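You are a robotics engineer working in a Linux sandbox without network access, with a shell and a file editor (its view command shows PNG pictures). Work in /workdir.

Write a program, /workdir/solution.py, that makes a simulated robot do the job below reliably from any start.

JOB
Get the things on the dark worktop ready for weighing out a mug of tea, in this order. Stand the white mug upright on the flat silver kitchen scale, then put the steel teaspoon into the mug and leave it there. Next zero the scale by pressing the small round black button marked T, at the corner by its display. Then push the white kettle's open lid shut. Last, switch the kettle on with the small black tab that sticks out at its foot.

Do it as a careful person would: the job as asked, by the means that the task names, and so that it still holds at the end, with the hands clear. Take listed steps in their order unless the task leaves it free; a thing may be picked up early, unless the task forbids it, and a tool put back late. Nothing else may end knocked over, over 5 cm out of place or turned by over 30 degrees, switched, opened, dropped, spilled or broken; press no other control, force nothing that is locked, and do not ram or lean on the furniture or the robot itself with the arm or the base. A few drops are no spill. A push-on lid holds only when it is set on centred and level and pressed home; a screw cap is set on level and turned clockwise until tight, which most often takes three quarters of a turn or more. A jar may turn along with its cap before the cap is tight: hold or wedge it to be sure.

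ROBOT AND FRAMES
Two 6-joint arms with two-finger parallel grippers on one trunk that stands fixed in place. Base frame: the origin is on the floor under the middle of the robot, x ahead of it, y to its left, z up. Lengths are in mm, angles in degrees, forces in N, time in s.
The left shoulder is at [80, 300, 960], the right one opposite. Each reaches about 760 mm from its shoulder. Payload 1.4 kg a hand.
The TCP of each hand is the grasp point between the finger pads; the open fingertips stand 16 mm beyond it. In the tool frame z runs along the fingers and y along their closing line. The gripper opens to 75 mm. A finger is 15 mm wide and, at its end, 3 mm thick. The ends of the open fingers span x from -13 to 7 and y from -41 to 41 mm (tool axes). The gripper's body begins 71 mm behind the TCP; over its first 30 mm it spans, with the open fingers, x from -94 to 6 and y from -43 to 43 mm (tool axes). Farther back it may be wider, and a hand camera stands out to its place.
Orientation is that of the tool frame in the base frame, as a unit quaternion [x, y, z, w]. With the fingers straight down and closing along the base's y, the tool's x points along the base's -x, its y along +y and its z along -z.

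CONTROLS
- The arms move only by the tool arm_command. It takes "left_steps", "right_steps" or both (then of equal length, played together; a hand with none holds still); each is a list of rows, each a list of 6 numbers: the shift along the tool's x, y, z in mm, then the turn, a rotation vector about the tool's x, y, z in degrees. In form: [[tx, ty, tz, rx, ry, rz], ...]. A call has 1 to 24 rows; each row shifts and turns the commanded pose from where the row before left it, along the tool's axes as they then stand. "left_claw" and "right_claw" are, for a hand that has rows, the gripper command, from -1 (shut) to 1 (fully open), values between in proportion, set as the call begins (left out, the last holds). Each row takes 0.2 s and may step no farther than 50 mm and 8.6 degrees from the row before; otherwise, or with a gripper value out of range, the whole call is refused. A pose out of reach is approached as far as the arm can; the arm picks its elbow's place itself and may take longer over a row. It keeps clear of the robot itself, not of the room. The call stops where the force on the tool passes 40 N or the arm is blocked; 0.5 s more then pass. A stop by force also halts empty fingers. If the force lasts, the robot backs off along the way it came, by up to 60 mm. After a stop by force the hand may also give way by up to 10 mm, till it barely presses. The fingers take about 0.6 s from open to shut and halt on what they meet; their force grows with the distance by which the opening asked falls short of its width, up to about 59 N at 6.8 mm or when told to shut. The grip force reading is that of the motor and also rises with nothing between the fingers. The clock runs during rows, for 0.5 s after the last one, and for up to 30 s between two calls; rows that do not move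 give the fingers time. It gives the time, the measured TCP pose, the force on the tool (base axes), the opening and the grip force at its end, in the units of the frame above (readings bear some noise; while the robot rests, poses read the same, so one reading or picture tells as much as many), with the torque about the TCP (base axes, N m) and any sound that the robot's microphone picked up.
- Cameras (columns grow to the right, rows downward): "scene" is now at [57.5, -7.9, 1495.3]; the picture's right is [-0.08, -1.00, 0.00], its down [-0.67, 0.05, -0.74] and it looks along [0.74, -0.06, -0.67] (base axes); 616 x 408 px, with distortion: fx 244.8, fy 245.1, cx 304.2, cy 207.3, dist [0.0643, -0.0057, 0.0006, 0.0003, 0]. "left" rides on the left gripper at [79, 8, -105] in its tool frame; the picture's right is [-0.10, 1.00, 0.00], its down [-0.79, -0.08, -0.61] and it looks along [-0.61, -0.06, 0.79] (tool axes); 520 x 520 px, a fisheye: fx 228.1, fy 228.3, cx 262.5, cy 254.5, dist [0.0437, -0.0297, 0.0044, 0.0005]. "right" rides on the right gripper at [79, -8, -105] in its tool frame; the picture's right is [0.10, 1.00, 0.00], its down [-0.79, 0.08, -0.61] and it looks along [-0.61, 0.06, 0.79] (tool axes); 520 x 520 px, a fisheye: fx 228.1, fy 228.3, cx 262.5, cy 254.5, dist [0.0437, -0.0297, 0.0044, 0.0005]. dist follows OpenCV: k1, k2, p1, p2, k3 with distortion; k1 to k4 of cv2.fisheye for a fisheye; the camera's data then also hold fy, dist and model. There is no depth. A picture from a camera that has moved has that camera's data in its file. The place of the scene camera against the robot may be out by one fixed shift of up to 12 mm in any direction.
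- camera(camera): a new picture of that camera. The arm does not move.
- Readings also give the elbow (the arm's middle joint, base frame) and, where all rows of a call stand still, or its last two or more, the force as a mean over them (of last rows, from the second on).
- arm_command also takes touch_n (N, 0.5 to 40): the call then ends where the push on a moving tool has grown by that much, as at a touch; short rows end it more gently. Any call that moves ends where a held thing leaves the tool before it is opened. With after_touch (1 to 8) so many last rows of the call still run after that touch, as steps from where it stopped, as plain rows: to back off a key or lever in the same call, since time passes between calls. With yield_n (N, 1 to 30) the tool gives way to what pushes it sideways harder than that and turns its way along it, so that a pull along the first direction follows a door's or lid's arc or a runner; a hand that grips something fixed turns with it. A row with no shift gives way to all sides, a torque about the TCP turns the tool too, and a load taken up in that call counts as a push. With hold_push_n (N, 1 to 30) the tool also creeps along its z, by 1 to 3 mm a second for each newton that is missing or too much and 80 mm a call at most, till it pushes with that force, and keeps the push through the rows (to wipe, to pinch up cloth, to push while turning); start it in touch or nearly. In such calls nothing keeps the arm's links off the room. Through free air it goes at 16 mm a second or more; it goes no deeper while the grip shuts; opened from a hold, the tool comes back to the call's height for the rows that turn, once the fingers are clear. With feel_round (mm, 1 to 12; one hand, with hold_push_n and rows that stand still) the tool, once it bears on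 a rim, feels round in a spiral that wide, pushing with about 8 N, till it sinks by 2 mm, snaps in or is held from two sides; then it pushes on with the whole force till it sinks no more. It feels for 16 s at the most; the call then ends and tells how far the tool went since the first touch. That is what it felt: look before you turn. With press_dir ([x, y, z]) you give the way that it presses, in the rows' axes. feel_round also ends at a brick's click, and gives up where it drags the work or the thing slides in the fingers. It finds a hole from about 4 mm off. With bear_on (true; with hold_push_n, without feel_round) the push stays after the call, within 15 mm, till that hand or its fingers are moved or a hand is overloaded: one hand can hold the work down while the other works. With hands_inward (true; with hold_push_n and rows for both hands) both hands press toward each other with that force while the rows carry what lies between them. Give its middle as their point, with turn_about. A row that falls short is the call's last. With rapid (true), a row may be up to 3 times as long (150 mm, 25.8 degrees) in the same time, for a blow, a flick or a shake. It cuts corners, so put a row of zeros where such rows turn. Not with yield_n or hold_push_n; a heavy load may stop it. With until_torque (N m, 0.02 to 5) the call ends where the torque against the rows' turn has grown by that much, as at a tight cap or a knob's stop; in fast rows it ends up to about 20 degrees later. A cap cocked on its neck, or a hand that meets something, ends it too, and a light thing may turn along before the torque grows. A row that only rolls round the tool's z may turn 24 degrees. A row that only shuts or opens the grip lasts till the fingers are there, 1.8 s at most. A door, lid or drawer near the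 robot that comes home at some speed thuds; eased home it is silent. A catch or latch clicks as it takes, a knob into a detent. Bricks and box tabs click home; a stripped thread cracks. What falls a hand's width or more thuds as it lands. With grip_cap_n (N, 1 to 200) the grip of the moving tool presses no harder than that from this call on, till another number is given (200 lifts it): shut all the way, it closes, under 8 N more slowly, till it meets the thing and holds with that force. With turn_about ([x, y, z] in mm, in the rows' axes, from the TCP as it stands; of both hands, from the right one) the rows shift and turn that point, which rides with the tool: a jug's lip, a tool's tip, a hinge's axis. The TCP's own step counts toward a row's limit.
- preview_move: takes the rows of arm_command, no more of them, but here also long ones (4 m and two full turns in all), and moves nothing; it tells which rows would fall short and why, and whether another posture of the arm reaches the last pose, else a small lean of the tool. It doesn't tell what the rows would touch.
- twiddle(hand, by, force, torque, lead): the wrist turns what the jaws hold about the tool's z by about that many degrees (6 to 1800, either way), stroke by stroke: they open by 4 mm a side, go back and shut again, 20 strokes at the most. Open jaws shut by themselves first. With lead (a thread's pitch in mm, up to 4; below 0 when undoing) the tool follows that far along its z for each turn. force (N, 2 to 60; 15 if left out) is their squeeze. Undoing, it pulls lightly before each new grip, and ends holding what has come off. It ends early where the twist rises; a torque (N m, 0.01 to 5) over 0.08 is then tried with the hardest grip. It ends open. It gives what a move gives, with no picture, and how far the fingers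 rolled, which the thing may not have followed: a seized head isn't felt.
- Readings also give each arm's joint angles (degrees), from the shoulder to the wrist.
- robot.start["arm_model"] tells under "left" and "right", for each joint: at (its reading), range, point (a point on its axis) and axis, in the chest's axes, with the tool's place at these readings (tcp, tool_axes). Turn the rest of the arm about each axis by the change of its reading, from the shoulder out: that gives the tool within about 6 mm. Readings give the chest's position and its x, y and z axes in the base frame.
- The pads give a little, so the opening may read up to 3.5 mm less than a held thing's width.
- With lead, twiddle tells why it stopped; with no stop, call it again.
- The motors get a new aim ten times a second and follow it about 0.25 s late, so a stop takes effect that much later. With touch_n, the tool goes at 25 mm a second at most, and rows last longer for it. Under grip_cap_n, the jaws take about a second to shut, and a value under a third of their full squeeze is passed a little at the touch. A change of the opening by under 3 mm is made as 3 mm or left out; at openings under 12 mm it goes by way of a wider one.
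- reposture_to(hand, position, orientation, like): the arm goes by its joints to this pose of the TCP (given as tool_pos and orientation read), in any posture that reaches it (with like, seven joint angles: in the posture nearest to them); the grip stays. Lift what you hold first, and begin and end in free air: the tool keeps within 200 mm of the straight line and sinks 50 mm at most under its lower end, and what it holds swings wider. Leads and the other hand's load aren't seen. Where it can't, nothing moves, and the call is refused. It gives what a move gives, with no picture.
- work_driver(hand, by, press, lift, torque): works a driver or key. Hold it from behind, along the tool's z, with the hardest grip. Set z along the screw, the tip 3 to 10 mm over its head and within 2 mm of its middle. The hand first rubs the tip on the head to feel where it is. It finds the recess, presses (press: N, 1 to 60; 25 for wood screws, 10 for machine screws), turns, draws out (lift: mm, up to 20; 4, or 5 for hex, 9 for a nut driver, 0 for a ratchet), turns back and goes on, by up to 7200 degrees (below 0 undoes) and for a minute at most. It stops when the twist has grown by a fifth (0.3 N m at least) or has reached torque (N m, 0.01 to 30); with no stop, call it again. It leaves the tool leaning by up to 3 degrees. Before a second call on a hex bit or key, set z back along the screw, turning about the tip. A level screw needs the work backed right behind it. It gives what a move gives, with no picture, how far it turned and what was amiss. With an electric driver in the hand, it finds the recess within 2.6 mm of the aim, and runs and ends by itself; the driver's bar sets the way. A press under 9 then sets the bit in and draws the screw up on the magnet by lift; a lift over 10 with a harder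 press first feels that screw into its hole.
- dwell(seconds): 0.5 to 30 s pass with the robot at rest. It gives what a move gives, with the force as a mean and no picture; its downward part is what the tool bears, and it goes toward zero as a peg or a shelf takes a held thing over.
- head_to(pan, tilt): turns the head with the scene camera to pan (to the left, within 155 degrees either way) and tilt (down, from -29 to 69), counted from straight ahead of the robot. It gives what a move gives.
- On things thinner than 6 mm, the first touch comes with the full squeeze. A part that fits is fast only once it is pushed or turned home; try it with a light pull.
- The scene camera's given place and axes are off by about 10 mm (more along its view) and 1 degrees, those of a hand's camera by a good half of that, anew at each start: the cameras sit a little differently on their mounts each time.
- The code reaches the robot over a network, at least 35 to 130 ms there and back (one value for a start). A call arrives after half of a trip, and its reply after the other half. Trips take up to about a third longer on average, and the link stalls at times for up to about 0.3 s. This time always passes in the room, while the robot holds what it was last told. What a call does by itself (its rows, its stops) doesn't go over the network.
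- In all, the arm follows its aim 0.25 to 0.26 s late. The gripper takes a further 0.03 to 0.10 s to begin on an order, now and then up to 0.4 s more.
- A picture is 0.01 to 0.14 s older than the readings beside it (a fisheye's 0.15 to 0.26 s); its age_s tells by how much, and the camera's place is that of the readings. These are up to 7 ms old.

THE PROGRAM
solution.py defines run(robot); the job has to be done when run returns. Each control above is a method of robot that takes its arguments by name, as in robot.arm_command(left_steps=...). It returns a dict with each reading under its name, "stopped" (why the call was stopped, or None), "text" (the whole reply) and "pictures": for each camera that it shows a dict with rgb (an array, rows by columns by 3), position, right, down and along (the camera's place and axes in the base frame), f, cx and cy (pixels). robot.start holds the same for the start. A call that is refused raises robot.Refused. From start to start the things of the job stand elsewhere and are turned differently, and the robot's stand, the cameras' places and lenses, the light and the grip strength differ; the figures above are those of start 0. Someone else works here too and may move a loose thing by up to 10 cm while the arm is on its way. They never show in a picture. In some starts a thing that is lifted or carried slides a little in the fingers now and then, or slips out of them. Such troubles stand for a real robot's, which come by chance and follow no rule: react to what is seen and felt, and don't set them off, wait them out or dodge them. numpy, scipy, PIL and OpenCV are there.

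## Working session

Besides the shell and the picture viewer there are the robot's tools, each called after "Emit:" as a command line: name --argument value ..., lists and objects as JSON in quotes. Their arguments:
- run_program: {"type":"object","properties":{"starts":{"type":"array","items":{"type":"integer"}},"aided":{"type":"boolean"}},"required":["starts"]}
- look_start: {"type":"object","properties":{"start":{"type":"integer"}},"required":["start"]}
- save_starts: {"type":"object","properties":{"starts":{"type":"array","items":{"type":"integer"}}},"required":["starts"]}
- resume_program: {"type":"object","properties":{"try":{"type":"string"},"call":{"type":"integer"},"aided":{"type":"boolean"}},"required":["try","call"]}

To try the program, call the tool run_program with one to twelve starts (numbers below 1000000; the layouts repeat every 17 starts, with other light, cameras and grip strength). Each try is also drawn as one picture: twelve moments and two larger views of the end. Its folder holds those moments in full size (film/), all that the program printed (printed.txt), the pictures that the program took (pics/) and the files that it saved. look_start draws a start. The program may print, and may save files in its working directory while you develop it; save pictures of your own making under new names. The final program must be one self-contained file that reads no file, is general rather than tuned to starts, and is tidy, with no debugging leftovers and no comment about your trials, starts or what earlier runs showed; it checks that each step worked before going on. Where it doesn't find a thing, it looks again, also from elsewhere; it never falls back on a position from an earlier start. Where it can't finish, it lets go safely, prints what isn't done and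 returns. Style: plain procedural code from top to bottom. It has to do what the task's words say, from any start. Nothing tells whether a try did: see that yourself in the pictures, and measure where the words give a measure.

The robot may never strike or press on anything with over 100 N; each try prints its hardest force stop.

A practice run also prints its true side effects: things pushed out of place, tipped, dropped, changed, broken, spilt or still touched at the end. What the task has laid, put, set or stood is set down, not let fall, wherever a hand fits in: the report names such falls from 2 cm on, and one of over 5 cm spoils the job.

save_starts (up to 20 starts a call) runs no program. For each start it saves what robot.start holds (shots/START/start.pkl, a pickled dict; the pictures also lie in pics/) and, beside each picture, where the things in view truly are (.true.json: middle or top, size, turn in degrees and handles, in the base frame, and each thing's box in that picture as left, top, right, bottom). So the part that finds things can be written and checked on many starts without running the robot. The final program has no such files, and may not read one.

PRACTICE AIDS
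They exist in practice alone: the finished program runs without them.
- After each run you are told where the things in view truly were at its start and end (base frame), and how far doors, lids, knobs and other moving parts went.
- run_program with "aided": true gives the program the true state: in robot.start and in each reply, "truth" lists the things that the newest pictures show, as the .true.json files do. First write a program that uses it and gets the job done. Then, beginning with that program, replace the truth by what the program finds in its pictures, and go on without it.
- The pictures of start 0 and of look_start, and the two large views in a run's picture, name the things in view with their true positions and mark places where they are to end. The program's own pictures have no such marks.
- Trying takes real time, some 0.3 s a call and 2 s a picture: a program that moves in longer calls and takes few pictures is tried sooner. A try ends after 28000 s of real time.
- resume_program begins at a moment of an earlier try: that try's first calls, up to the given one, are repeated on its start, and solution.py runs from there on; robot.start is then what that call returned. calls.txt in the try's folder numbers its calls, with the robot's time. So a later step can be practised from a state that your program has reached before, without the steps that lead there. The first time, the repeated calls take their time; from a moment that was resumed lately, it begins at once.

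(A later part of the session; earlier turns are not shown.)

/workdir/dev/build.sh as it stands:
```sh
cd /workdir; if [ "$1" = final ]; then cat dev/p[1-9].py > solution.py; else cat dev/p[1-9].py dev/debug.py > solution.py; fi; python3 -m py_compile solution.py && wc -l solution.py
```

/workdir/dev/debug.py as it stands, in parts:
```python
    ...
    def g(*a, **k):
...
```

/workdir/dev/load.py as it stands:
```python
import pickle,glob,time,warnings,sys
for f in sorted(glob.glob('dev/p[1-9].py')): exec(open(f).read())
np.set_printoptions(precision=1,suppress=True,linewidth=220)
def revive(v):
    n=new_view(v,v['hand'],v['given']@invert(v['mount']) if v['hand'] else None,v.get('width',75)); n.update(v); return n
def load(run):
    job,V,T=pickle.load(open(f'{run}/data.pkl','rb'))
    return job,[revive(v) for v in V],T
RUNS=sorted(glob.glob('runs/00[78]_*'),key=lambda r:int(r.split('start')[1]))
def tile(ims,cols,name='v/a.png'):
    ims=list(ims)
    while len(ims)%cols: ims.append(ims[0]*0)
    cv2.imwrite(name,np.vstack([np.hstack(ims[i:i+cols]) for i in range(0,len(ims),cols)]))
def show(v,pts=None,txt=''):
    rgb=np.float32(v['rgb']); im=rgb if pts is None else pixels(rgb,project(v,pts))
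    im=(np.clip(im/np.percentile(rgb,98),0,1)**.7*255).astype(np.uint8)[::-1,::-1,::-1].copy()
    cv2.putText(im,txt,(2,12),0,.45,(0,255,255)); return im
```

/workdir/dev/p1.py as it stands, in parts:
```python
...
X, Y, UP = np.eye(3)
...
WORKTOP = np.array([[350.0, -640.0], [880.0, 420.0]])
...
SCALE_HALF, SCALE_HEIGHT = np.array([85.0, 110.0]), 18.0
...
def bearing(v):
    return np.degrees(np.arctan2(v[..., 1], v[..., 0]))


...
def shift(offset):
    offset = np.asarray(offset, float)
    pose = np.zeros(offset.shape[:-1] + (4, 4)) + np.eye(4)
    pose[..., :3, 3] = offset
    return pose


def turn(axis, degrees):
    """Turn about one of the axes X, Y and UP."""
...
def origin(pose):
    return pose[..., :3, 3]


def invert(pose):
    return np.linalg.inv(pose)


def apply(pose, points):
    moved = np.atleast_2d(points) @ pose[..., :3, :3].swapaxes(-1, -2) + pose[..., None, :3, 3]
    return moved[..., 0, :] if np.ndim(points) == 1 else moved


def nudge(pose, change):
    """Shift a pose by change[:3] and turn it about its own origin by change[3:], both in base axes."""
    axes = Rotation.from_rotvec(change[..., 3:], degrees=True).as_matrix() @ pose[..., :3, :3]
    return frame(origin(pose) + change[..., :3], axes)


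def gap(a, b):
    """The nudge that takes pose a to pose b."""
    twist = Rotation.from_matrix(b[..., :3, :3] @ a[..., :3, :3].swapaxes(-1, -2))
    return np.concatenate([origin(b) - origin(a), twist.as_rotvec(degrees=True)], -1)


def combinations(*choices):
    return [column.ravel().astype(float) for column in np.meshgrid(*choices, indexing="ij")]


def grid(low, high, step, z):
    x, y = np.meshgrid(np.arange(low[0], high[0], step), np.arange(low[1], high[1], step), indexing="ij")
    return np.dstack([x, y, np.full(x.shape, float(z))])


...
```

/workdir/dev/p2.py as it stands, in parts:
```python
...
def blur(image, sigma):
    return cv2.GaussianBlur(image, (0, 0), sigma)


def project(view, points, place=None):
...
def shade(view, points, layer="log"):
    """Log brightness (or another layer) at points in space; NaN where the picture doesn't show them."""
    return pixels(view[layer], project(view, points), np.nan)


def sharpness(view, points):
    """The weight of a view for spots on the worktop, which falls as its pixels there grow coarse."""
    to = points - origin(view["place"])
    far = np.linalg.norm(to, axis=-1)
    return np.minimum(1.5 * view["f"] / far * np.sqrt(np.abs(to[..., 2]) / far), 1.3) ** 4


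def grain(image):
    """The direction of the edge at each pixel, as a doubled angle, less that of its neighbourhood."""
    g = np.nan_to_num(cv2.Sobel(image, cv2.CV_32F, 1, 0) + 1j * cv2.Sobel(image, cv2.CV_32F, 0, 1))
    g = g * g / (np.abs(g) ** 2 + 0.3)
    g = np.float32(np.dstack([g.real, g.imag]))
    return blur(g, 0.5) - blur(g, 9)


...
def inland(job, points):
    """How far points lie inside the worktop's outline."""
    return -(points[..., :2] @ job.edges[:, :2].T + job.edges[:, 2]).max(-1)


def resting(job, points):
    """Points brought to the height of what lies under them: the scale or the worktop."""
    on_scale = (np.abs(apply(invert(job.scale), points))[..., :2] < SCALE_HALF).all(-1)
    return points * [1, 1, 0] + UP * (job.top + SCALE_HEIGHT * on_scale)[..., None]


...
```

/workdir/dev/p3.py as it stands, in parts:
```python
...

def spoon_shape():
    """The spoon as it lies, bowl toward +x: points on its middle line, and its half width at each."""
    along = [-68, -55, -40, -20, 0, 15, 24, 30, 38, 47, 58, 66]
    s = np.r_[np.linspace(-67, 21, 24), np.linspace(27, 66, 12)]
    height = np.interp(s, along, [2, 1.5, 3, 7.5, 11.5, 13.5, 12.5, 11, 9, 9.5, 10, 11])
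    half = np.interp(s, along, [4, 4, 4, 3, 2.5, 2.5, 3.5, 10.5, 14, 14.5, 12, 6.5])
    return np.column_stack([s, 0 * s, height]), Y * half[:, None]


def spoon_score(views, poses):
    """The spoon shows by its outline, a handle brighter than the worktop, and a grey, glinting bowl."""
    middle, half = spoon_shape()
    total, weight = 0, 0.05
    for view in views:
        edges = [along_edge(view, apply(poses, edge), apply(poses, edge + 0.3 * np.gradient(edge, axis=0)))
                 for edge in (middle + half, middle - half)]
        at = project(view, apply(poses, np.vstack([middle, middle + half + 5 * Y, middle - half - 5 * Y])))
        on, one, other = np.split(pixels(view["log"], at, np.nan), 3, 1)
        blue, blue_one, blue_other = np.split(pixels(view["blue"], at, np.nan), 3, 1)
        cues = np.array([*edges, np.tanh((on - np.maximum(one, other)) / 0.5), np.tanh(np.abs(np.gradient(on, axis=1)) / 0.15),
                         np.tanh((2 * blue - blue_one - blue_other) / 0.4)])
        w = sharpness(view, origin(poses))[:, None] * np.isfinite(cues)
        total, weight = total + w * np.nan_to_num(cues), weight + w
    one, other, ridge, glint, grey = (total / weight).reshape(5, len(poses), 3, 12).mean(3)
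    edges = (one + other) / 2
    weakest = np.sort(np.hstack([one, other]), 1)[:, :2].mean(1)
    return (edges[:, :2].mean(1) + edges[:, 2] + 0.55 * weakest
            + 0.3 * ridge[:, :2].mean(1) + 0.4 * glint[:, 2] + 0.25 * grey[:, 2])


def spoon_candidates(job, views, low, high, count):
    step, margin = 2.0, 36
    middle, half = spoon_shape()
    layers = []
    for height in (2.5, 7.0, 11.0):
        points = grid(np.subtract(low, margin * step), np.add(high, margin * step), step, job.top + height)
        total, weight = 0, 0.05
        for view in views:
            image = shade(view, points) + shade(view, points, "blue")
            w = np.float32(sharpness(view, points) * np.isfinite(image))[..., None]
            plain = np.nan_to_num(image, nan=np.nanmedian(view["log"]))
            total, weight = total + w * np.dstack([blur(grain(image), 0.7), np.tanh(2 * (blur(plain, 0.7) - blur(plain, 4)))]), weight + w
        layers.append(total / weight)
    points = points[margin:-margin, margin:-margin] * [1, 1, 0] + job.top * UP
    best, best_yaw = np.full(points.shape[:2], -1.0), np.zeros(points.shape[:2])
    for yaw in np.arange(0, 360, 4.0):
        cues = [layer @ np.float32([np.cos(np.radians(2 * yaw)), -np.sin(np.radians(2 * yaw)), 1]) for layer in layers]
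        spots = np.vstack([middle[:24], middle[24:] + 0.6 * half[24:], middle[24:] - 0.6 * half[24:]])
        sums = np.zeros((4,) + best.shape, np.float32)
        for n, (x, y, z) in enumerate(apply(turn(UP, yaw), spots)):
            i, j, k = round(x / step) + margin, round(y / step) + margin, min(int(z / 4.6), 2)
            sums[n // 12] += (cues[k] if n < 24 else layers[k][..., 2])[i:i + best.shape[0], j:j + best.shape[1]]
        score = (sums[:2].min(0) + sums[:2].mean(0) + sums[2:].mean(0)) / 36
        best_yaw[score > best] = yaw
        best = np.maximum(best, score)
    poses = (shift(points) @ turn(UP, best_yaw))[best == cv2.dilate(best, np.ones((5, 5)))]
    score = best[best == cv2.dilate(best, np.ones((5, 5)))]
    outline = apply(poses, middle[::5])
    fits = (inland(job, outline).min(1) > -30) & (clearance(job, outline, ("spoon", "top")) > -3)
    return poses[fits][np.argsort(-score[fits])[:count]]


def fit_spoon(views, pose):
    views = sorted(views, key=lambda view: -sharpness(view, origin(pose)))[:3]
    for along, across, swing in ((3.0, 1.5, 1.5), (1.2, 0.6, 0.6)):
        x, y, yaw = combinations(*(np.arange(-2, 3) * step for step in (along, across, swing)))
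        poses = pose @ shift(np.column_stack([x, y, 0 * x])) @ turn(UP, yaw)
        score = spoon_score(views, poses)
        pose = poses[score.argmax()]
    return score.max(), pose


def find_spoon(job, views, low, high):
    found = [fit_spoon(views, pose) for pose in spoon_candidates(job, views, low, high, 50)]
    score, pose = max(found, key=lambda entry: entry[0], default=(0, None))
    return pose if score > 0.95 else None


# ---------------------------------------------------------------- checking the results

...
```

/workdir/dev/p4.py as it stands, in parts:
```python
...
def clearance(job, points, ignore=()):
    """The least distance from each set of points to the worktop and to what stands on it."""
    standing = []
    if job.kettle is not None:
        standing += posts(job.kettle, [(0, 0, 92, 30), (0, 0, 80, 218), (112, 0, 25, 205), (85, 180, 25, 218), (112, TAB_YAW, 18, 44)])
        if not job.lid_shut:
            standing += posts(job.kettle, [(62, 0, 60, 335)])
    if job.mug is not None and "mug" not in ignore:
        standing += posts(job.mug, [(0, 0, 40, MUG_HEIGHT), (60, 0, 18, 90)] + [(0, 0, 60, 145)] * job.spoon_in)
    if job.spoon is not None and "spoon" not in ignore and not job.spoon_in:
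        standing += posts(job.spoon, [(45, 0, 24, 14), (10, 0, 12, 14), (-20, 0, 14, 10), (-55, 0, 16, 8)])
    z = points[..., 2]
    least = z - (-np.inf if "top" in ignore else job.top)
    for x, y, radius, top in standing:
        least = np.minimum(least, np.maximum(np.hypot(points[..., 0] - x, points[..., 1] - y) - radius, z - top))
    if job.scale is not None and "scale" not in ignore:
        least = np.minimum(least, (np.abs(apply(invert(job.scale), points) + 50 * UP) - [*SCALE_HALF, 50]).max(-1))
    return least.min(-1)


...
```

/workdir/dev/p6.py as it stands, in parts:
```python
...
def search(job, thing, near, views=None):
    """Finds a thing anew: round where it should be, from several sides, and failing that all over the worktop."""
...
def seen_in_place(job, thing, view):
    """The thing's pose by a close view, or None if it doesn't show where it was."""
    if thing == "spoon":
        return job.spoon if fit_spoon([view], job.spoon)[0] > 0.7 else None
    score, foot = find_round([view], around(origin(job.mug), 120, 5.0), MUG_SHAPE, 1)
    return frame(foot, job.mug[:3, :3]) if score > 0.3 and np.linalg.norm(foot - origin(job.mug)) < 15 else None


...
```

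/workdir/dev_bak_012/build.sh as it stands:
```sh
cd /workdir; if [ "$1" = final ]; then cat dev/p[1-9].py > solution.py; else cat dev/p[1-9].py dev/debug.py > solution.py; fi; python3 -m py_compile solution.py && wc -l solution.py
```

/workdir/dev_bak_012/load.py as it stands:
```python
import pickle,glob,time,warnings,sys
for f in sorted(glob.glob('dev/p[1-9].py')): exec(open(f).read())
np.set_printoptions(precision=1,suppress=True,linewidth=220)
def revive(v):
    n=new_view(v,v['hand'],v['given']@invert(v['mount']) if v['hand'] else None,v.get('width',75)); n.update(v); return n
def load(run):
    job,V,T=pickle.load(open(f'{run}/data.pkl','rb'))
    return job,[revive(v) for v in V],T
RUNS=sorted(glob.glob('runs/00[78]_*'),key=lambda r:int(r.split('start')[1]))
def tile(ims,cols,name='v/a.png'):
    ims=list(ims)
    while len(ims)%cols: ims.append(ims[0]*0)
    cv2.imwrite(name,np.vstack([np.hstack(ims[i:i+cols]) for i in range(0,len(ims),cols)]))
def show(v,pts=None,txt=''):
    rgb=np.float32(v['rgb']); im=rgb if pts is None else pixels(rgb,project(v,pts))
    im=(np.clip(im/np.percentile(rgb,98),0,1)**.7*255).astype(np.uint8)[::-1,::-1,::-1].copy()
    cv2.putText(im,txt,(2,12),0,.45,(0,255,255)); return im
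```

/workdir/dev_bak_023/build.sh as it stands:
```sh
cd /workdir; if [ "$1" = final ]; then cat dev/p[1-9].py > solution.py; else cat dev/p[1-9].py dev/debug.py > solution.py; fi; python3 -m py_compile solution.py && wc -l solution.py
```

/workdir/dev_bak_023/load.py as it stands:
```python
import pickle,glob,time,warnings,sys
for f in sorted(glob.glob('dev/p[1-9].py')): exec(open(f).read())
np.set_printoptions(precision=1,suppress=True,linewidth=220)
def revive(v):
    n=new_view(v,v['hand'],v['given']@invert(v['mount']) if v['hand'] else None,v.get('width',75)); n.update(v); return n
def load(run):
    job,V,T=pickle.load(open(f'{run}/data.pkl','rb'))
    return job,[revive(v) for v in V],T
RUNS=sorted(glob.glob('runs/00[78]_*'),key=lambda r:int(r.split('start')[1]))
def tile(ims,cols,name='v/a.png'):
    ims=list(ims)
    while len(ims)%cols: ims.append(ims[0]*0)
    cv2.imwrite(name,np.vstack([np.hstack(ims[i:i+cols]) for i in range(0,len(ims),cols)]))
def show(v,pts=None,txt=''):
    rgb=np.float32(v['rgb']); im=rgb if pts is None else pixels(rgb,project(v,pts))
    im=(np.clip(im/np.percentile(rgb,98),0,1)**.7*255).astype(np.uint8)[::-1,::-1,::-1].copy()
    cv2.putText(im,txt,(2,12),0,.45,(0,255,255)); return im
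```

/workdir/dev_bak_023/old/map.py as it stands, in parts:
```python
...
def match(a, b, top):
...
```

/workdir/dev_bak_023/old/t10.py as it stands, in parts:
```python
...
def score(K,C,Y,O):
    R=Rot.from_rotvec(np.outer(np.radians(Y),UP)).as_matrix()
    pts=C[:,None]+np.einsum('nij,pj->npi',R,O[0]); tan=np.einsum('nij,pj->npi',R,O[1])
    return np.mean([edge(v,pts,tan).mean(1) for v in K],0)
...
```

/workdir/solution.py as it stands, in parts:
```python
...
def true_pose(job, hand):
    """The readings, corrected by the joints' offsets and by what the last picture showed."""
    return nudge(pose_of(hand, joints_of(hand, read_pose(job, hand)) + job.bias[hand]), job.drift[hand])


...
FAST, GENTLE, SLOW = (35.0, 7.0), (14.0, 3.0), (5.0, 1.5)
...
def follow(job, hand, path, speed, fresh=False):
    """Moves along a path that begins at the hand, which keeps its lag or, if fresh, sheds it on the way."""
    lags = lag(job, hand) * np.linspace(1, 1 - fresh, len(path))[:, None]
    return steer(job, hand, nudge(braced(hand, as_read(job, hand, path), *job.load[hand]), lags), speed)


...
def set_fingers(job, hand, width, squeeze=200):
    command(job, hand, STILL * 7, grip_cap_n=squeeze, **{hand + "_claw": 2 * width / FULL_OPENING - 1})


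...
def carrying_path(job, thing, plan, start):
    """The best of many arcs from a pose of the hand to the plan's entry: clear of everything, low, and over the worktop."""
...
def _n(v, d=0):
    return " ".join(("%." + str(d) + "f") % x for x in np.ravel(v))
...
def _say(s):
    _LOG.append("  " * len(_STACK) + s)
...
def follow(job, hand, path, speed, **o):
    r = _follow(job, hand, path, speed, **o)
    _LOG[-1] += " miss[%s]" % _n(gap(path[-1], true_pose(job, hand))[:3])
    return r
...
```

View /workdir/v/a.png

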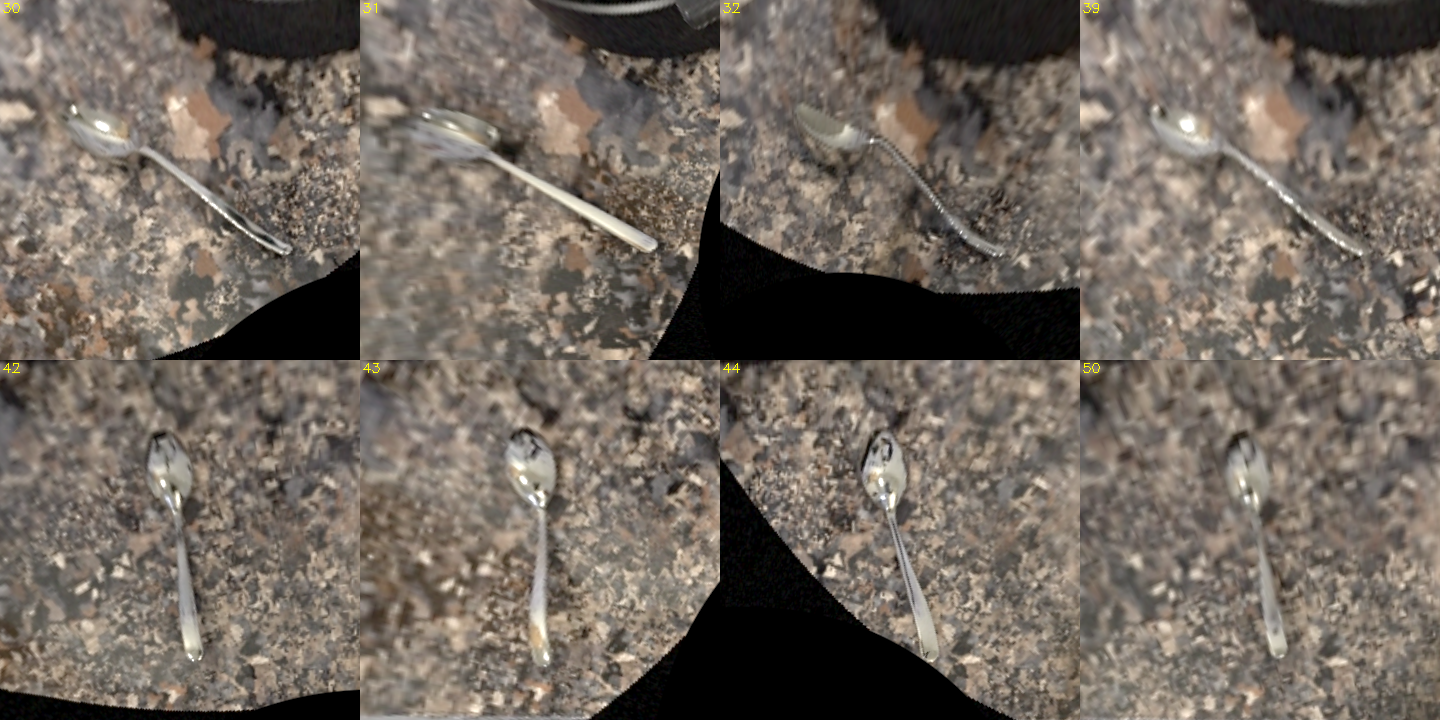

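```bash
cd /workdir && python3 - <<'EOF'
p=open('dev/p3.py').read()
old=p[p.index('def spoon_shape'):p.index('def spoon_score')]
new='''def spoon_shape(overturned=False):
    """The spoon as it lies, bowl toward +x: points on its middle line, and its half width at each."""
    along = [-68, -55, -40, -20, 0, 15, 24, 30, 38, 47, 58, 66]
    s = np.r_[np.linspace(-67, 21, 24), np.linspace(27, 66, 12)]
    height = np.interp(s, along, [2, 1.5, 3, 7.5, 11.5, 13.5, 12.5, 11, 9, 9.5, 10, 11])
    half = np.interp(s, along, [4, 4, 4, 3, 2.5, 2.5, 3.5, 10.5, 14, 14.5, 12, 6.5])
    return np.column_stack([s, 0 * s, OV[0] - OV[1] * s - height if overturned else height]), Y * half[:, None]


'''
p=p.replace(old,new)
p=p.replace('def spoon_score(views, poses):','def spoon_score(views, poses, overturned):')
p=p.replace('''glinting bowl."""
    middle, half = spoon_shape()''','''glinting bowl."""
    middle, half = spoon_shape(overturned)''')
p=p.replace('''def spoon_candidates(job, views, low, high, count):
    step, margin = 2.0, 36
    middle, half = spoon_shape()''','''def spoon_candidates(job, views, low, high, overturned):
    step, margin = 2.0, 36
    middle, half = spoon_shape(overturned)''')
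p=p.replace("for height in (2.5, 7.0, 11.0):","for height in (2.5, 7.0, 11.5, 16.0):").replace("min(int(z / 4.6), 2)","min(int(z / 4.6), 3)")
p=p.replace("[np.argsort(-score[fits])[:count]]","[np.argsort(-score[fits])[:50]]")
p=p.replace("def fit_spoon(views, pose):","def fit_spoon(views, pose, overturned):").replace("score = spoon_score(views, poses)","score = spoon_score(views, poses, overturned)")
p=p.replace("    found = [fit_spoon(views, pose) for pose in spoon_candidates(job, views, low, high, 50)]\n",
"    found = [fit_spoon(views, pose, overturned) for overturned in (False, True)\n             for pose in spoon_candidates(job, views, low, high, overturned)]\n")
open('dev/p3.py','w').write(p)
p=open('dev/p6.py').read()
p=p.replace("return job.spoon if fit_spoon([view], job.spoon)[0] > 0.7 else None","return job.spoon if any(fit_spoon([view], job.spoon, overturned)[0] > 0.7 for overturned in (False, True)) else None")
open('dev/p6.py','w').write(p)
EOF
cat > dev/t2.py <<'EOF'
exec(open('dev/load.py').read())
job,V,T=load('runs/025_start72')
job.spoon_in=False
pose=shift([572,-199,job.top])@turn(UP,10)
for ns in ((42,43,44),(50,51,57,58)):
  views=[V[n] for n in ns]
  for a in (12,13.5,15,16.5,18):
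    out=[]
    for b in (0,0.02,0.04,0.06,0.08,0.1):
        OV=(a,b); p=pose
        for _ in range(2): s,p=fit_spoon(views,p,True)
        out.append('%.2f'%s)
    print(a,out,origin(p),bearing(p[:3,0]))
EOF
python3 dev/t2.py
```

```text
12 ['1.08', '1.12', '1.13', '1.12', '1.24', '1.28'] [ 578.6 -198.5  913.6] 9.4
13.5 ['1.14', '1.20', '1.28', '1.41', '1.42', '1.42'] [ 573.9 -199.3  913.6] 9.4
15 ['1.14', '1.31', '1.49', '1.56', '1.53', '1.36'] [ 572.  -199.   913.6] 9.4
16.5 ['1.21', '1.31', '1.43', '1.45', '1.39', '1.36'] [ 572.1 -199.6  913.6] 10.899999999999999
18 ['1.22', '1.26', '1.25', '1.23', '1.26', '1.24'] [ 568.6 -200.3  913.6] 10.899999999999999
12 ['1.19', '1.25', '1.29', '1.32', '1.33', '1.33'] [ 576.1 -198.3  913.6] 10.0
13.5 ['1.21', '1.27', '1.33', '1.37', '1.40', '1.42'] [ 575.  -198.5  913.6] 10.0
15 ['1.24', '1.31', '1.37', '1.42', '1.45', '1.44'] [ 573.8 -198.7  913.6] 10.0
16.5 ['1.24', '1.31', '1.36', '1.41', '1.44', '1.45'] [ 572.  -199.   913.6] 10.0
18 ['1.19', '1.27', '1.31', '1.35', '1.37', '1.38'] [ 570.1 -198.7  913.6] 10.0
```

```bash
cd /workdir && sed -i 's/OV\[0\] - OV\[1\] \* s - height if overturned/15.5 - 0.06 * s - height if overturned/' dev/p3.py && cat > dev/t5.py <<'EOF'
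exec(open('dev/load.py').read())
import re
runs=sorted(glob.glob('runs/01[23]_*')+glob.glob('runs/02[345]_*'))[int(sys.argv[1])::2]
for r in runs:
    job,V,T=load(r); job.spoon_in=job.lid_shut=False
    L=open(r+'/log.txt').read().splitlines()
    sets=[('survey',list(range(1,7)),None)]
    for i,l in enumerate(L):
        m=re.match(r'\s*search spoon near (\S+) (\S+)',l)
        if m:
            ns=[int(x.split()[2]) for x in L[i:i+16] if 'LOOK' in x][:3]; sets.append(('near',ns,np.float32(m.groups())))
    out=[]
    for name,ns,near in sets:
        views=[V[n] for n in ns]; lo,hi=(near-150,near+150) if near is not None else WORKTOP
        st=V[ns[-1]+1]['state'] if name=='survey' else V[ns[0]]['state']
        for k,x in st.items(): setattr(job,k,x)
        f=sorted([(*fit_spoon(views,p,o),o) for o in (0,1) for p in spoon_candidates(job,views,lo,hi,o)],key=lambda e:-e[0])
        far=[e for e in f if np.linalg.norm(origin(e[1])-origin(f[0][1]))>60]
        rev=[e for e in f if np.linalg.norm(origin(e[1])-origin(f[0][1]))<=60 and e[1][:3,0]@f[0][1][:3,0]<0]
        out.append('%s%.2f%s/%.2f/r%.2f'%(name[0],f[0][0],'U'*f[0][2],far[0][0],rev[0][0] if rev else 0))
    print(r[5:],' '.join(out),flush=True)
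EOF
(python3 dev/t5.py 0 > v/s0.txt 2>&1 &); timeout 570 python3 dev/t5.py 1 > v/s1.txt 2>&1; sleep 5; cat v/s0.txt v/s1.txt | sort
```

```text
012_start52 s1.77/0.87/r1.12 n1.72/0.80/r1.08
012_start54 s1.69/0.82/r1.02 n1.80/0.61/r1.02 n1.67/0.61/r1.02
012_start55 s1.20/0.77/r0.63 n1.47/0.71/r0.95 n1.14/0.72/r0.84
012_start56 s1.27/0.70/r0.68 n1.56/0.60/r0.81 n1.31/0.55/r0.63 n1.72/0.75/r1.01
012_start57 s1.70/0.85/r0.98 n1.54/0.63/r0.82 n1.79/0.76/r0.96
012_start58 s1.00/0.75/r0.77 n1.31/0.77/r0.64 n1.10/0.67/r0.86
012_start59 s2.05/0.97/r1.01 n1.92/0.70/r0.97 n1.52/0.77/r0.96
012_start67 s1.49/1.03/r0.81 n1.73/0.75/r0.97 n1.87/0.82/r0.97
013_start60 s1.49/0.98/r0.95 n1.32/0.60/r0.86
013_start61 s1.62/0.97/r0.94 n1.63/0.61/r0.89
013_start62 s1.85/0.89/r1.21 n1.83/0.77/r1.08
013_start63 s1.60/0.91/r1.08 n1.70/0.67/r0.88
013_start64 s1.60/0.98/r0.94 n1.61/0.76/r0.96 n0.80/0.63/r0.57
013_start65 s1.72/0.77/r1.17 n1.56/0.62/r0.98
013_start66 s1.79/0.92/r1.01 n1.72/0.79/r0.99
023_start64 s1.55/1.06/r0.92 n1.61/0.81/r0.96
023_start68 s1.25/0.84/r1.02 n1.62/0.68/r0.94 n1.60/0.73/r0.90
023_start69 s1.79/0.98/r1.14 n1.73/0.82/r1.06
023_start70 s1.39/0.92/r0.90 n1.63/0.76/r0.93
023_start71 s1.71/0.75/r1.05 n1.77/0.63/r1.00 n1.76/0.68/r1.04 n1.78/0.70/r1.03
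023_start72 s1.28/0.82/r0.73 n1.40/0.70/r0.87 n2.03/0.80/r1.07 n1.06/0.58/r0.96
023_start73 s1.29/0.88/r0.69 n1.59/0.57/r0.78 n1.73/0.78/r0.82
023_start74 s1.68/0.92/r0.99 n1.54/0.68/r0.83 n1.52/0.62/r0.79 n1.89/0.87/r0.94
023_start75 s0.96/0.91/r0.80 n1.44/1.01/r0.67 n1.24/0.67/r0.87
023_start76 s2.05/0.85/r1.00 n1.90/0.89/r0.88
023_start77 s1.49/0.97/r1.03 n1.41/0.63/r0.84
023_start78 s1.62/0.93/r0.95 n1.69/0.66/r0.94
024_start72 s1.25/0.82/r0.66 n1.42/0.84/r0.87 n0.96/0.72/r0.83
024_start79 s1.87/0.96/r1.18 n1.82/0.76/r1.04
024_start80 s1.61/0.86/r1.07 n1.71/0.66/r1.01
024_start81 s1.58/0.89/r0.87 n1.57/0.84/r0.95
024_start82 s1.74/0.79/r1.11 n1.53/0.66/r0.98
024_start83 s1.77/0.86/r1.01 n1.74/0.77/r1.04
024_start84 s1.46/0.96/r0.81 n1.67/0.70/r0.91 n1.88/0.66/r1.09
024_start89 s1.22/0.75/r0.62 n1.46/0.74/r1.00 n0.65U/0.64/r0.54
025_start106 s1.19/0.73/r0.69 n1.43/0.82/r0.94 n1.07/0.63/r0.96 n1.00/0.63/r0.75 n1.66/0.85/r0.92
025_start72 s1.29/0.82/r0.70 n1.47/0.89/r0.91 n0.95/0.69/r0.73 n1.56U/0.61/r0.75
025_start89 s1.23/0.73/r0.60 n1.43/0.75/r1.00 n1.12/0.70/r0.96 n1.62/0.64/r1.08
025_start92 s1.00/0.91/r0.81 n1.42/0.65/r0.74 n0.99/0.74/r0.84
```

```bash
cd /workdir && cat > dev/t2.py <<'EOF'
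exec(open('dev/load.py').read())
import re
ims=[]
for r,k in (('runs/025_start72',1),('runs/025_start106',2),('runs/024_start72',1),('runs/025_start92',1)):
    job,V,T=load(r); job.spoon_in=job.lid_shut=False
    L=open(r+'/log.txt').read().splitlines(); sets=[]
    for i,l in enumerate(L):
        m=re.match(r'\s*search spoon near (\S+) (\S+)',l)
        if m: sets.append(([int(x.split()[2]) for x in L[i:i+16] if 'LOOK' in x][:3],np.float32(m.groups())))
    ns,near=sets[k]; views=[V[n] for n in ns]
    s,p=max([fit_spoon(views,p,0) for p in spoon_candidates(job,views,near-150,near+150,0)],key=lambda e:e[0])
    print(r,'%.2f'%s,[ '%.2f'%fit_spoon([v],p,0)[0] for v in views],['%.2f'%spoon_score([v],p[None],0)[0] for v in views],[gap(p,fit_spoon([v],p,0)[1])[[0,1,5]] for v in views],[(origin(v['place'])-origin(p)).round() for v in views])
    mid,half=spoon_shape()
    for v in views:
        c=project(v,origin(p)); Z=4.5
        M=np.float32([[Z,0,250-Z*c[0]],[0,Z,160-Z*c[1]]])
        rgb=np.float32(v['rgb']); im=(np.clip(rgb/np.percentile(rgb,98),0,1)**.7*255).astype(np.uint8)[...,::-1]
        im=cv2.warpAffine(im,M,(500,320),flags=cv2.INTER_CUBIC)
        for q in project(v,apply(p,np.vstack([mid+half,mid-half]))): cv2.circle(im,tuple(np.int32(np.round(M@[*q,1]))),1,(0,0,255),-1)
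        ims.append(im[::-1,::-1].copy())
tile(ims,3)
EOF
python3 dev/t2.py
```

```text
runs/025_start72 0.95 ['1.11', '1.43', '0.80'] ['1.08', '0.94', '0.64'] [array([0. , 0. , 0.6]), array([-3.6, -4.1,  2.4]), array([-5. , -3.9, -1.2])] [array([-148.,  -75.,  151.]), array([ -59., -179.,  123.]), array([-166.,   64.,  109.])]
runs/025_start106 1.00 ['0.95', '1.02', '0.92'] ['0.95', '0.80', '0.81'] [array([0., 0., 0.]), array([ 0.8, -0.5,  3. ]), array([-0.1, -1.3,  0.6])] [array([-121.,  -60.,  167.]), array([ -55., -149.,  154.]), array([-165.,   70.,  119.])]
runs/024_start72 0.96 ['1.21', '1.17', '0.73'] ['1.19', '1.03', '0.63'] [array([ 0. ,  0. , -0.6]), array([-0.4,  4.3,  1.8]), array([ 2.3,  5.7, -1.5])] [array([-188., -123.,  137.]), array([-116., -263.,  138.]), array([-210.,   21.,  116.])]
runs/025_start92 0.99 ['0.74', '0.16', '1.04'] ['0.57', '0.10', '0.97'] [array([ 1.6, -2.6, -1.5]), array([ 4.4, -2.8,  4.2]), array([ 3.6, -5.1, -1.5])] [array([-95.,  60., 151.]), array([-126.,  -78.,  120.]), array([  4., 155., 118.])]
```

View /workdir/v/a.png

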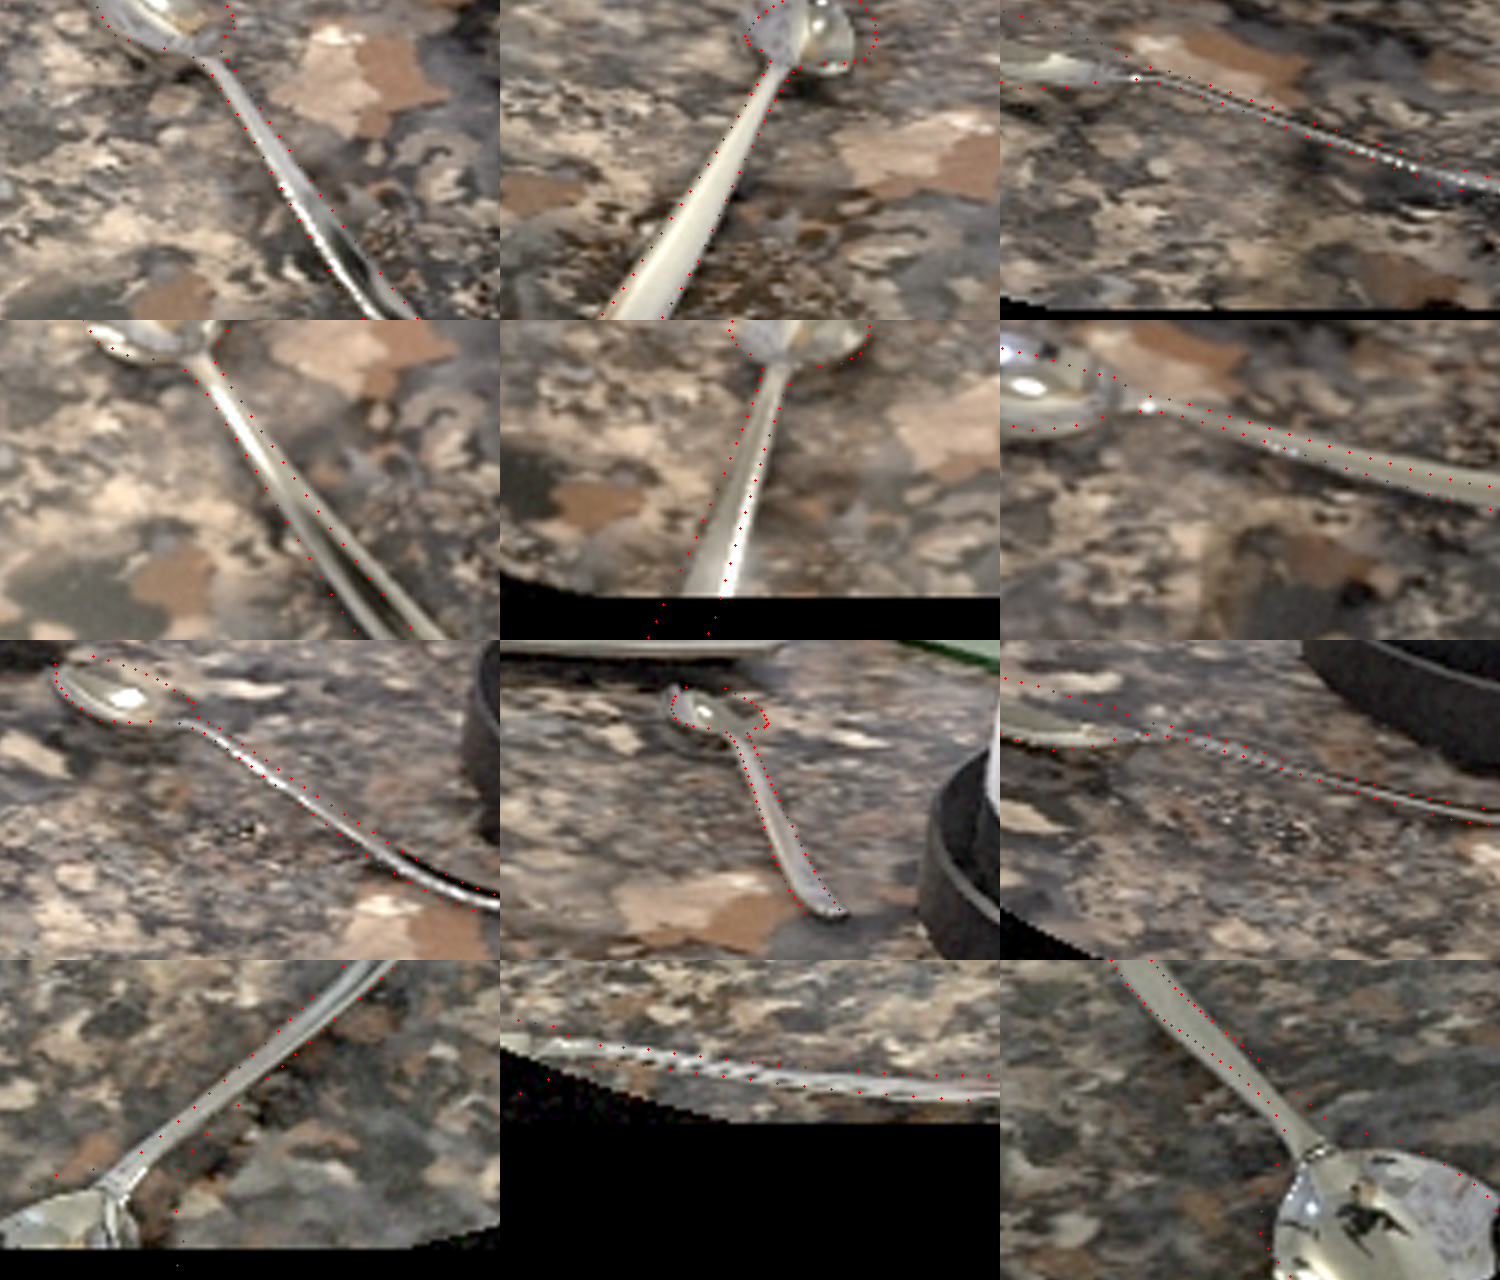

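```bash
cd /workdir && cat > dev/t3.py <<'EOF'
import glob,re
n=0
for r in sorted(glob.glob('runs/0*_start*')):
    try: L=open(r+'/log.txt').read().splitlines()
    except Exception: continue
    if int(r[5:8])<8 or 14<=int(r[5:8])<=22: continue
    n+=1
    thing=None
    for i,l in enumerate(L):
        m=re.match(r'\s*plan_transfer (\w+)',l)
        if m: thing=m[1]
        m=re.search(r' t(\d+) \w W0 tip\[(\S+) (\S+) (\S+)\]',l)
        if m: g=list(map(float,m.groups()))
        if 'left the tool' in l:
            m=re.search(r' t(\d+) \w +tip\[(\S+) (\S+) (\S+)\]',l); q=list(map(float,m.groups()))
            print(r[5:],thing,'dt %.0f'%(q[0]-g[0]),'dxy %.0f'%((q[1]-g[1])**2+(q[2]-g[2])**2)**.5,'dz %.0f'%(q[3]-g[3]),re.search(r'heard.*?(miss|$)',l+L[i+1]) and 'heard')
print(n)
EOF
python3 dev/t3.py
```

```text
011_start42 None dt -31 dxy 151 dz -58 None
011_start42 None dt 5 dxy 6 dz 23 None
012_start56 mug dt 5 dxy 7 dz 58 None
013_start64 spoon dt 10 dxy 46 dz 78 heard
025_start106 spoon dt 6 dxy 2 dz 36 None
025_start72 mug dt 5 dxy 4 dz 40 None
025_start72 mug dt 4 dxy 10 dz 46 None
025_start72 spoon dt 18 dxy 178 dz 52 None
45
```

```bash
cd /workdir && python3 - <<'EOF'
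p=open('dev/p3.py').read()
old=p[p.index('def spoon_candidates'):p.index('# ---------------------------------------------------------------- checking')]
new='''def spoon_candidates(views, low, high, z, overturned):
    """Rough poses, best first, at which something like the spoon lies on a level at height z."""
    step, margin = 2.0, 36
    middle, half = spoon_shape(overturned)
    layers = []
    for height in (2.5, 7.0, 11.5, 16.0):
        points = grid(low - margin * step, high + margin * step, step, z + height)
        total, weight = 0, 0.05
        for view in views:
            image = shade(view, points) + shade(view, points, "blue")
            w = np.float32(sharpness(view, points) * np.isfinite(image))[..., None]
            plain = np.nan_to_num(image, nan=np.nanmedian(view["log"]))
            total, weight = total + w * np.dstack([blur(grain(image), 0.7), np.tanh(2 * (blur(plain, 0.7) - blur(plain, 4)))]), weight + w
        layers.append(total / weight)
    points = points[margin:-margin, margin:-margin] * [1, 1, 0] + z * UP
    spots = np.vstack([middle[:24], middle[24:] + 0.6 * half[24:], middle[24:] - 0.6 * half[24:]])
    best, best_yaw = np.full(points.shape[:2], -1.0), np.zeros(points.shape[:2])
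    for yaw in np.arange(0, 360, 4.0):
        cues = [layer @ np.float32([np.cos(np.radians(2 * yaw)), -np.sin(np.radians(2 * yaw)), 1]) for layer in layers]
        sums = np.zeros((4,) + best.shape, np.float32)
        for n, (x, y, height) in enumerate(apply(turn(UP, yaw), spots)):
            i, j, k = round(x / step) + margin, round(y / step) + margin, min(int(height / 4.6), 3)
            sums[n // 12] += (cues[k] if n < 24 else layers[k][..., 2])[i:i + best.shape[0], j:j + best.shape[1]]
        score = (sums[:2].min(0) + sums[:2].mean(0) + sums[2:].mean(0)) / 36
        best_yaw[score > best] = yaw
        best = np.maximum(best, score)
    peaks = best == cv2.dilate(best, np.ones((5, 5)))
    return (shift(points) @ turn(UP, best_yaw))[peaks][np.argsort(-best[peaks])]


def fit_spoon(views, pose, overturned, tipped=False):
    """The score and pose of the best fit near a pose; a spoon that may be tipped is also raised, rolled and pitched."""
    views = sorted(views, key=lambda view: -sharpness(view, origin(pose)))[:3]
    if tipped:
        changes, sizes = np.column_stack(combinations(*[(-1, 0, 1)] * 6)) * [2, 1.2, 1.5, 10, 1.5, 1], (1, 1, 1, 0.5)
    else:
        changes, sizes = np.column_stack(combinations(*[range(-2, 3)] * 2, 0, 0, 0, range(-2, 3))) * [3, 1.5, 0, 0, 0, 1.5], (1, 0.4)
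    for size in sizes:
        poses = pose @ shift(7 * UP) @ nudge(np.eye(4), size * changes) @ shift(-7 * UP)
        score = spoon_score(views, poses, overturned)
        pose = poses[score.argmax()]
    return score.max(), pose


def spoon_matches(job, views, low, high):
    """Scores and level poses, best first, of the fits of the spoon: either way up, on the worktop or the scale."""
    middle, found = spoon_shape()[0][::5], []
    for overturned, rise in zip(*combinations((False, True), (0, 0.5, 1))):
        poses = spoon_candidates(views, low, high, job.top + rise * SCALE_HEIGHT, overturned)
        points = apply(poses, middle)
        raised = (resting(job, points)[..., 2] > job.top).mean(1)
        free = clearance(job, points, ("spoon", "top", "scale"))
        poses = poses[(inland(job, points).min(1) > -30) & (free > -3) & (np.abs(raised - rise) < (0.45 if rise else 0.1))]
        fits = [fit_spoon(views, pose, overturned) for pose in poses[:15 if rise else 40]]
        found += [fit_spoon(views, pose, overturned, True) for _, pose in sorted(fits, key=lambda fit: -fit[0])[:3]]
    found.sort(key=lambda fit: -fit[0])
    return [(score, shift(resting(job, apply(pose, [-25, 0, 7]))) @ turn(UP, bearing(pose[:3, 0])) @ shift(25 * X))
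            for score, pose in found]


def find_spoon(job, views, low, high):
    score, pose = spoon_matches(job, views, low, high)[0]
    return pose if score > 1.05 else None


'''
p=p.replace(old,new)
open('dev/p3.py','w').write(p)
p=open('dev/p4.py').read()
p=p.replace('''    if job.scale is not None and "scale" not in ignore:
        least = np.minimum(least, (np.abs(apply(invert(job.scale), points) + 50 * UP) - [*SCALE_HALF, 50]).max(-1))
''','''    if job.scale is not None and "scale" not in ignore:
        outside = np.abs(apply(invert(job.scale), points) + 50 * UP) - [*SCALE_HALF, 50]
        least = np.minimum(least, np.where(("top" in ignore) & (outside[..., 2] > -2), np.inf, outside.max(-1)))
''')
open('dev/p4.py','w').write(p)
p=open('dev/t5.py').read()
p=p.replace("f=sorted([(*fit_spoon(views,p,o),o) for o in (0,1) for p in spoon_candidates(job,views,lo,hi,o)],key=lambda e:-e[0])","t=time.time(); f=spoon_matches(job,views,lo,hi); t=time.time()-t")
p=p.replace("'U'*f[0][2],far[0][0],","'',far[0][0],").replace("rev[0][0] if rev else 0))","rev[0][0] if rev else 0)+'S'*int(far[0][1][2,3]>job.top+5))")
p=p.replace("' '.join(out),flush","' '.join(out),'%.0fs'%t,flush").replace("glob.glob('runs/01[23]_*')+glob.glob('runs/02[345]_*')","glob.glob('runs/012_start5[568]')+glob.glob('runs/013_start64')+glob.glob('runs/023_start7[235]')+glob.glob('runs/023_start6[48]')+glob.glob('runs/024_start[78][29]')+glob.glob('runs/025_*')")
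open('dev/t5.py','w').write(p)
EOF
(OMP_NUM_THREADS=1 python3 dev/t5.py 0 > v/s0.txt 2>&1 &); OMP_NUM_THREADS=1 timeout 570 python3 dev/t5.py 1 > v/s1.txt 2>&1; sleep 5; cat v/s0.txt v/s1.txt | sort
```

```text
                                                         ~~~^^^
    out.append('%s%.2f%s/%.2f/r%.2f'%(name[0],f[0][0],'',far[0][0],rev[0][0] if rev else 0)+'S'*int(far[0][1][2,3]>job.top+5))
  File "/workdir/dev/t5.py", line 20, in <module>
012_start55 s1.28/1.09/r0.00S n1.55/1.17/r1.12 n1.31/1.10/r0.93S 9s
012_start56 s1.31/1.03/r0.84S n1.61/0.95/r0.91S n1.33/0.98/r0.00 n1.73/0.98/r1.06S 10s
012_start58 s1.19/1.09/r0.69 n1.38/1.14/r0.66S n1.49/1.00/r1.02 9s
013_start64 s1.64/1.07/r1.07 n1.64/1.12/r1.10S n1.30/0.96/r1.24S 8s
023_start64 s1.60/1.07/r1.08 n1.66/1.14/r0.86S 6s
023_start68 s1.31/1.19/r1.13S n1.68/0.79/r1.12 n1.60/1.25/r0.94S 5s
023_start72 s1.29/1.23/r0.00S n1.51/0.90/r0.99S n2.05/1.05/r1.11S n1.53/0.91/r1.11S 5s
023_start73 s1.29/1.20/r0.00S n1.61/1.03/r0.91 n1.73/0.93/r0.94 7s
023_start75 s1.09/1.06/r0.00S n1.50/1.26/r0.72 n1.54/1.03/r0.90S 9s
024_start72 s1.27/1.04/r0.00S n1.49/0.90/r1.00S n1.27/0.95/r1.13 6s
024_start79 s1.88/0.97/r1.23S n1.84/0.81/r1.14 4s
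024_start82 s1.77/1.04/r1.13S n1.57/1.07/r1.04S 6s
024_start89 s1.28/1.24/r0.00S n1.51/0.93/r1.08 n1.09/0.86/r0.90 9s
IndexError: list index out of range
Traceback (most recent call last):
```

```bash
cd /workdir && cat > dev/drop.py <<'EOF'


# ======== practice only: lets the spoon fall on its way to the mug
_DROPS = [0]
_deliver0 = deliver
def deliver(job, thing, plan):
    if thing == "spoon" and plan.kind == "final" and _DROPS[0] < 3:
        _DROPS[0] += 1
        path = carrying_path(job, thing, plan, true_pose(job, plan.hand))
        mid = origin(path @ invert(plan.held))
        rng = np.random.default_rng(int(job.top * 1000) + _DROPS[0])
        ok = np.flatnonzero((np.abs(apply(invert(job.scale), mid))[:, :2] < SCALE_HALF + 15).all(1) & (np.linalg.norm((mid - origin(job.mug))[:, :2], axis=1) > 60))
        n = max(rng.choice(ok), 3) if len(ok) else 6
        follow(job, plan.hand, path[:n + 1], GENTLE)
        _say("DROP at " + _n(mid[n] - job.top * UP))
        set_fingers(job, plan.hand, 20)
        return
    return _deliver0(job, thing, plan)
EOF
sh dev/build.sh; cat dev/drop.py >> solution.py
cat > dev/t2.py <<'EOF'
exec(open('dev/load.py').read())
import re
ims=[]
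for r,k,j in (('runs/013_start64',1,0),('runs/023_start68',1,1),('runs/023_start75',0,1),('runs/012_start55',0,1),('runs/012_start58',0,1),('runs/024_start89',1,0)):
    job,V,T=load(r); job.spoon_in=job.lid_shut=False
    L=open(r+'/log.txt').read().splitlines(); sets=[]
    for i,l in enumerate(L):
        m=re.match(r'\s*search spoon near (\S+) (\S+)',l)
        if m: sets.append(([int(x.split()[2]) for x in L[i:i+16] if 'LOOK' in x][:3],np.float32(m.groups())))
    ns,near=sets[k]; views=[V[n] for n in ns]
    for kk,x in views[0]['state'].items(): setattr(job,kk,x)
    f=spoon_matches(job,views,near-150,near+150)
    s,p=f[0] if j==0 else [e for e in f if np.linalg.norm(origin(e[1])-origin(f[0][1]))>60][0]
    mid,half=spoon_shape(); v=max(views,key=lambda v:sharpness(v,origin(p)))
    c=project(v,origin(p)); Z=2.2
    M=np.float32([[Z,0,250-Z*c[0]],[0,Z,200-Z*c[1]]])
    rgb=np.float32(v['rgb']); im=(np.clip(rgb/np.percentile(rgb,98),0,1)**.7*255).astype(np.uint8)[...,::-1]
    im=cv2.warpAffine(im,M,(500,400),flags=cv2.INTER_CUBIC)
    for q in project(v,apply(p,np.vstack([mid+half,mid-half]))): cv2.circle(im,tuple(np.int32(np.round(M@[*q,1]))),1,(0,0,255),-1)
    im=im[::-1,::-1].copy(); cv2.putText(im,'%s %.2f'%(r[5:],s),(2,14),0,.5,(0,255,255)); ims.append(im)
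tile(ims,3)
EOF
python3 dev/t2.py
```

```text
1447 solution.py
```

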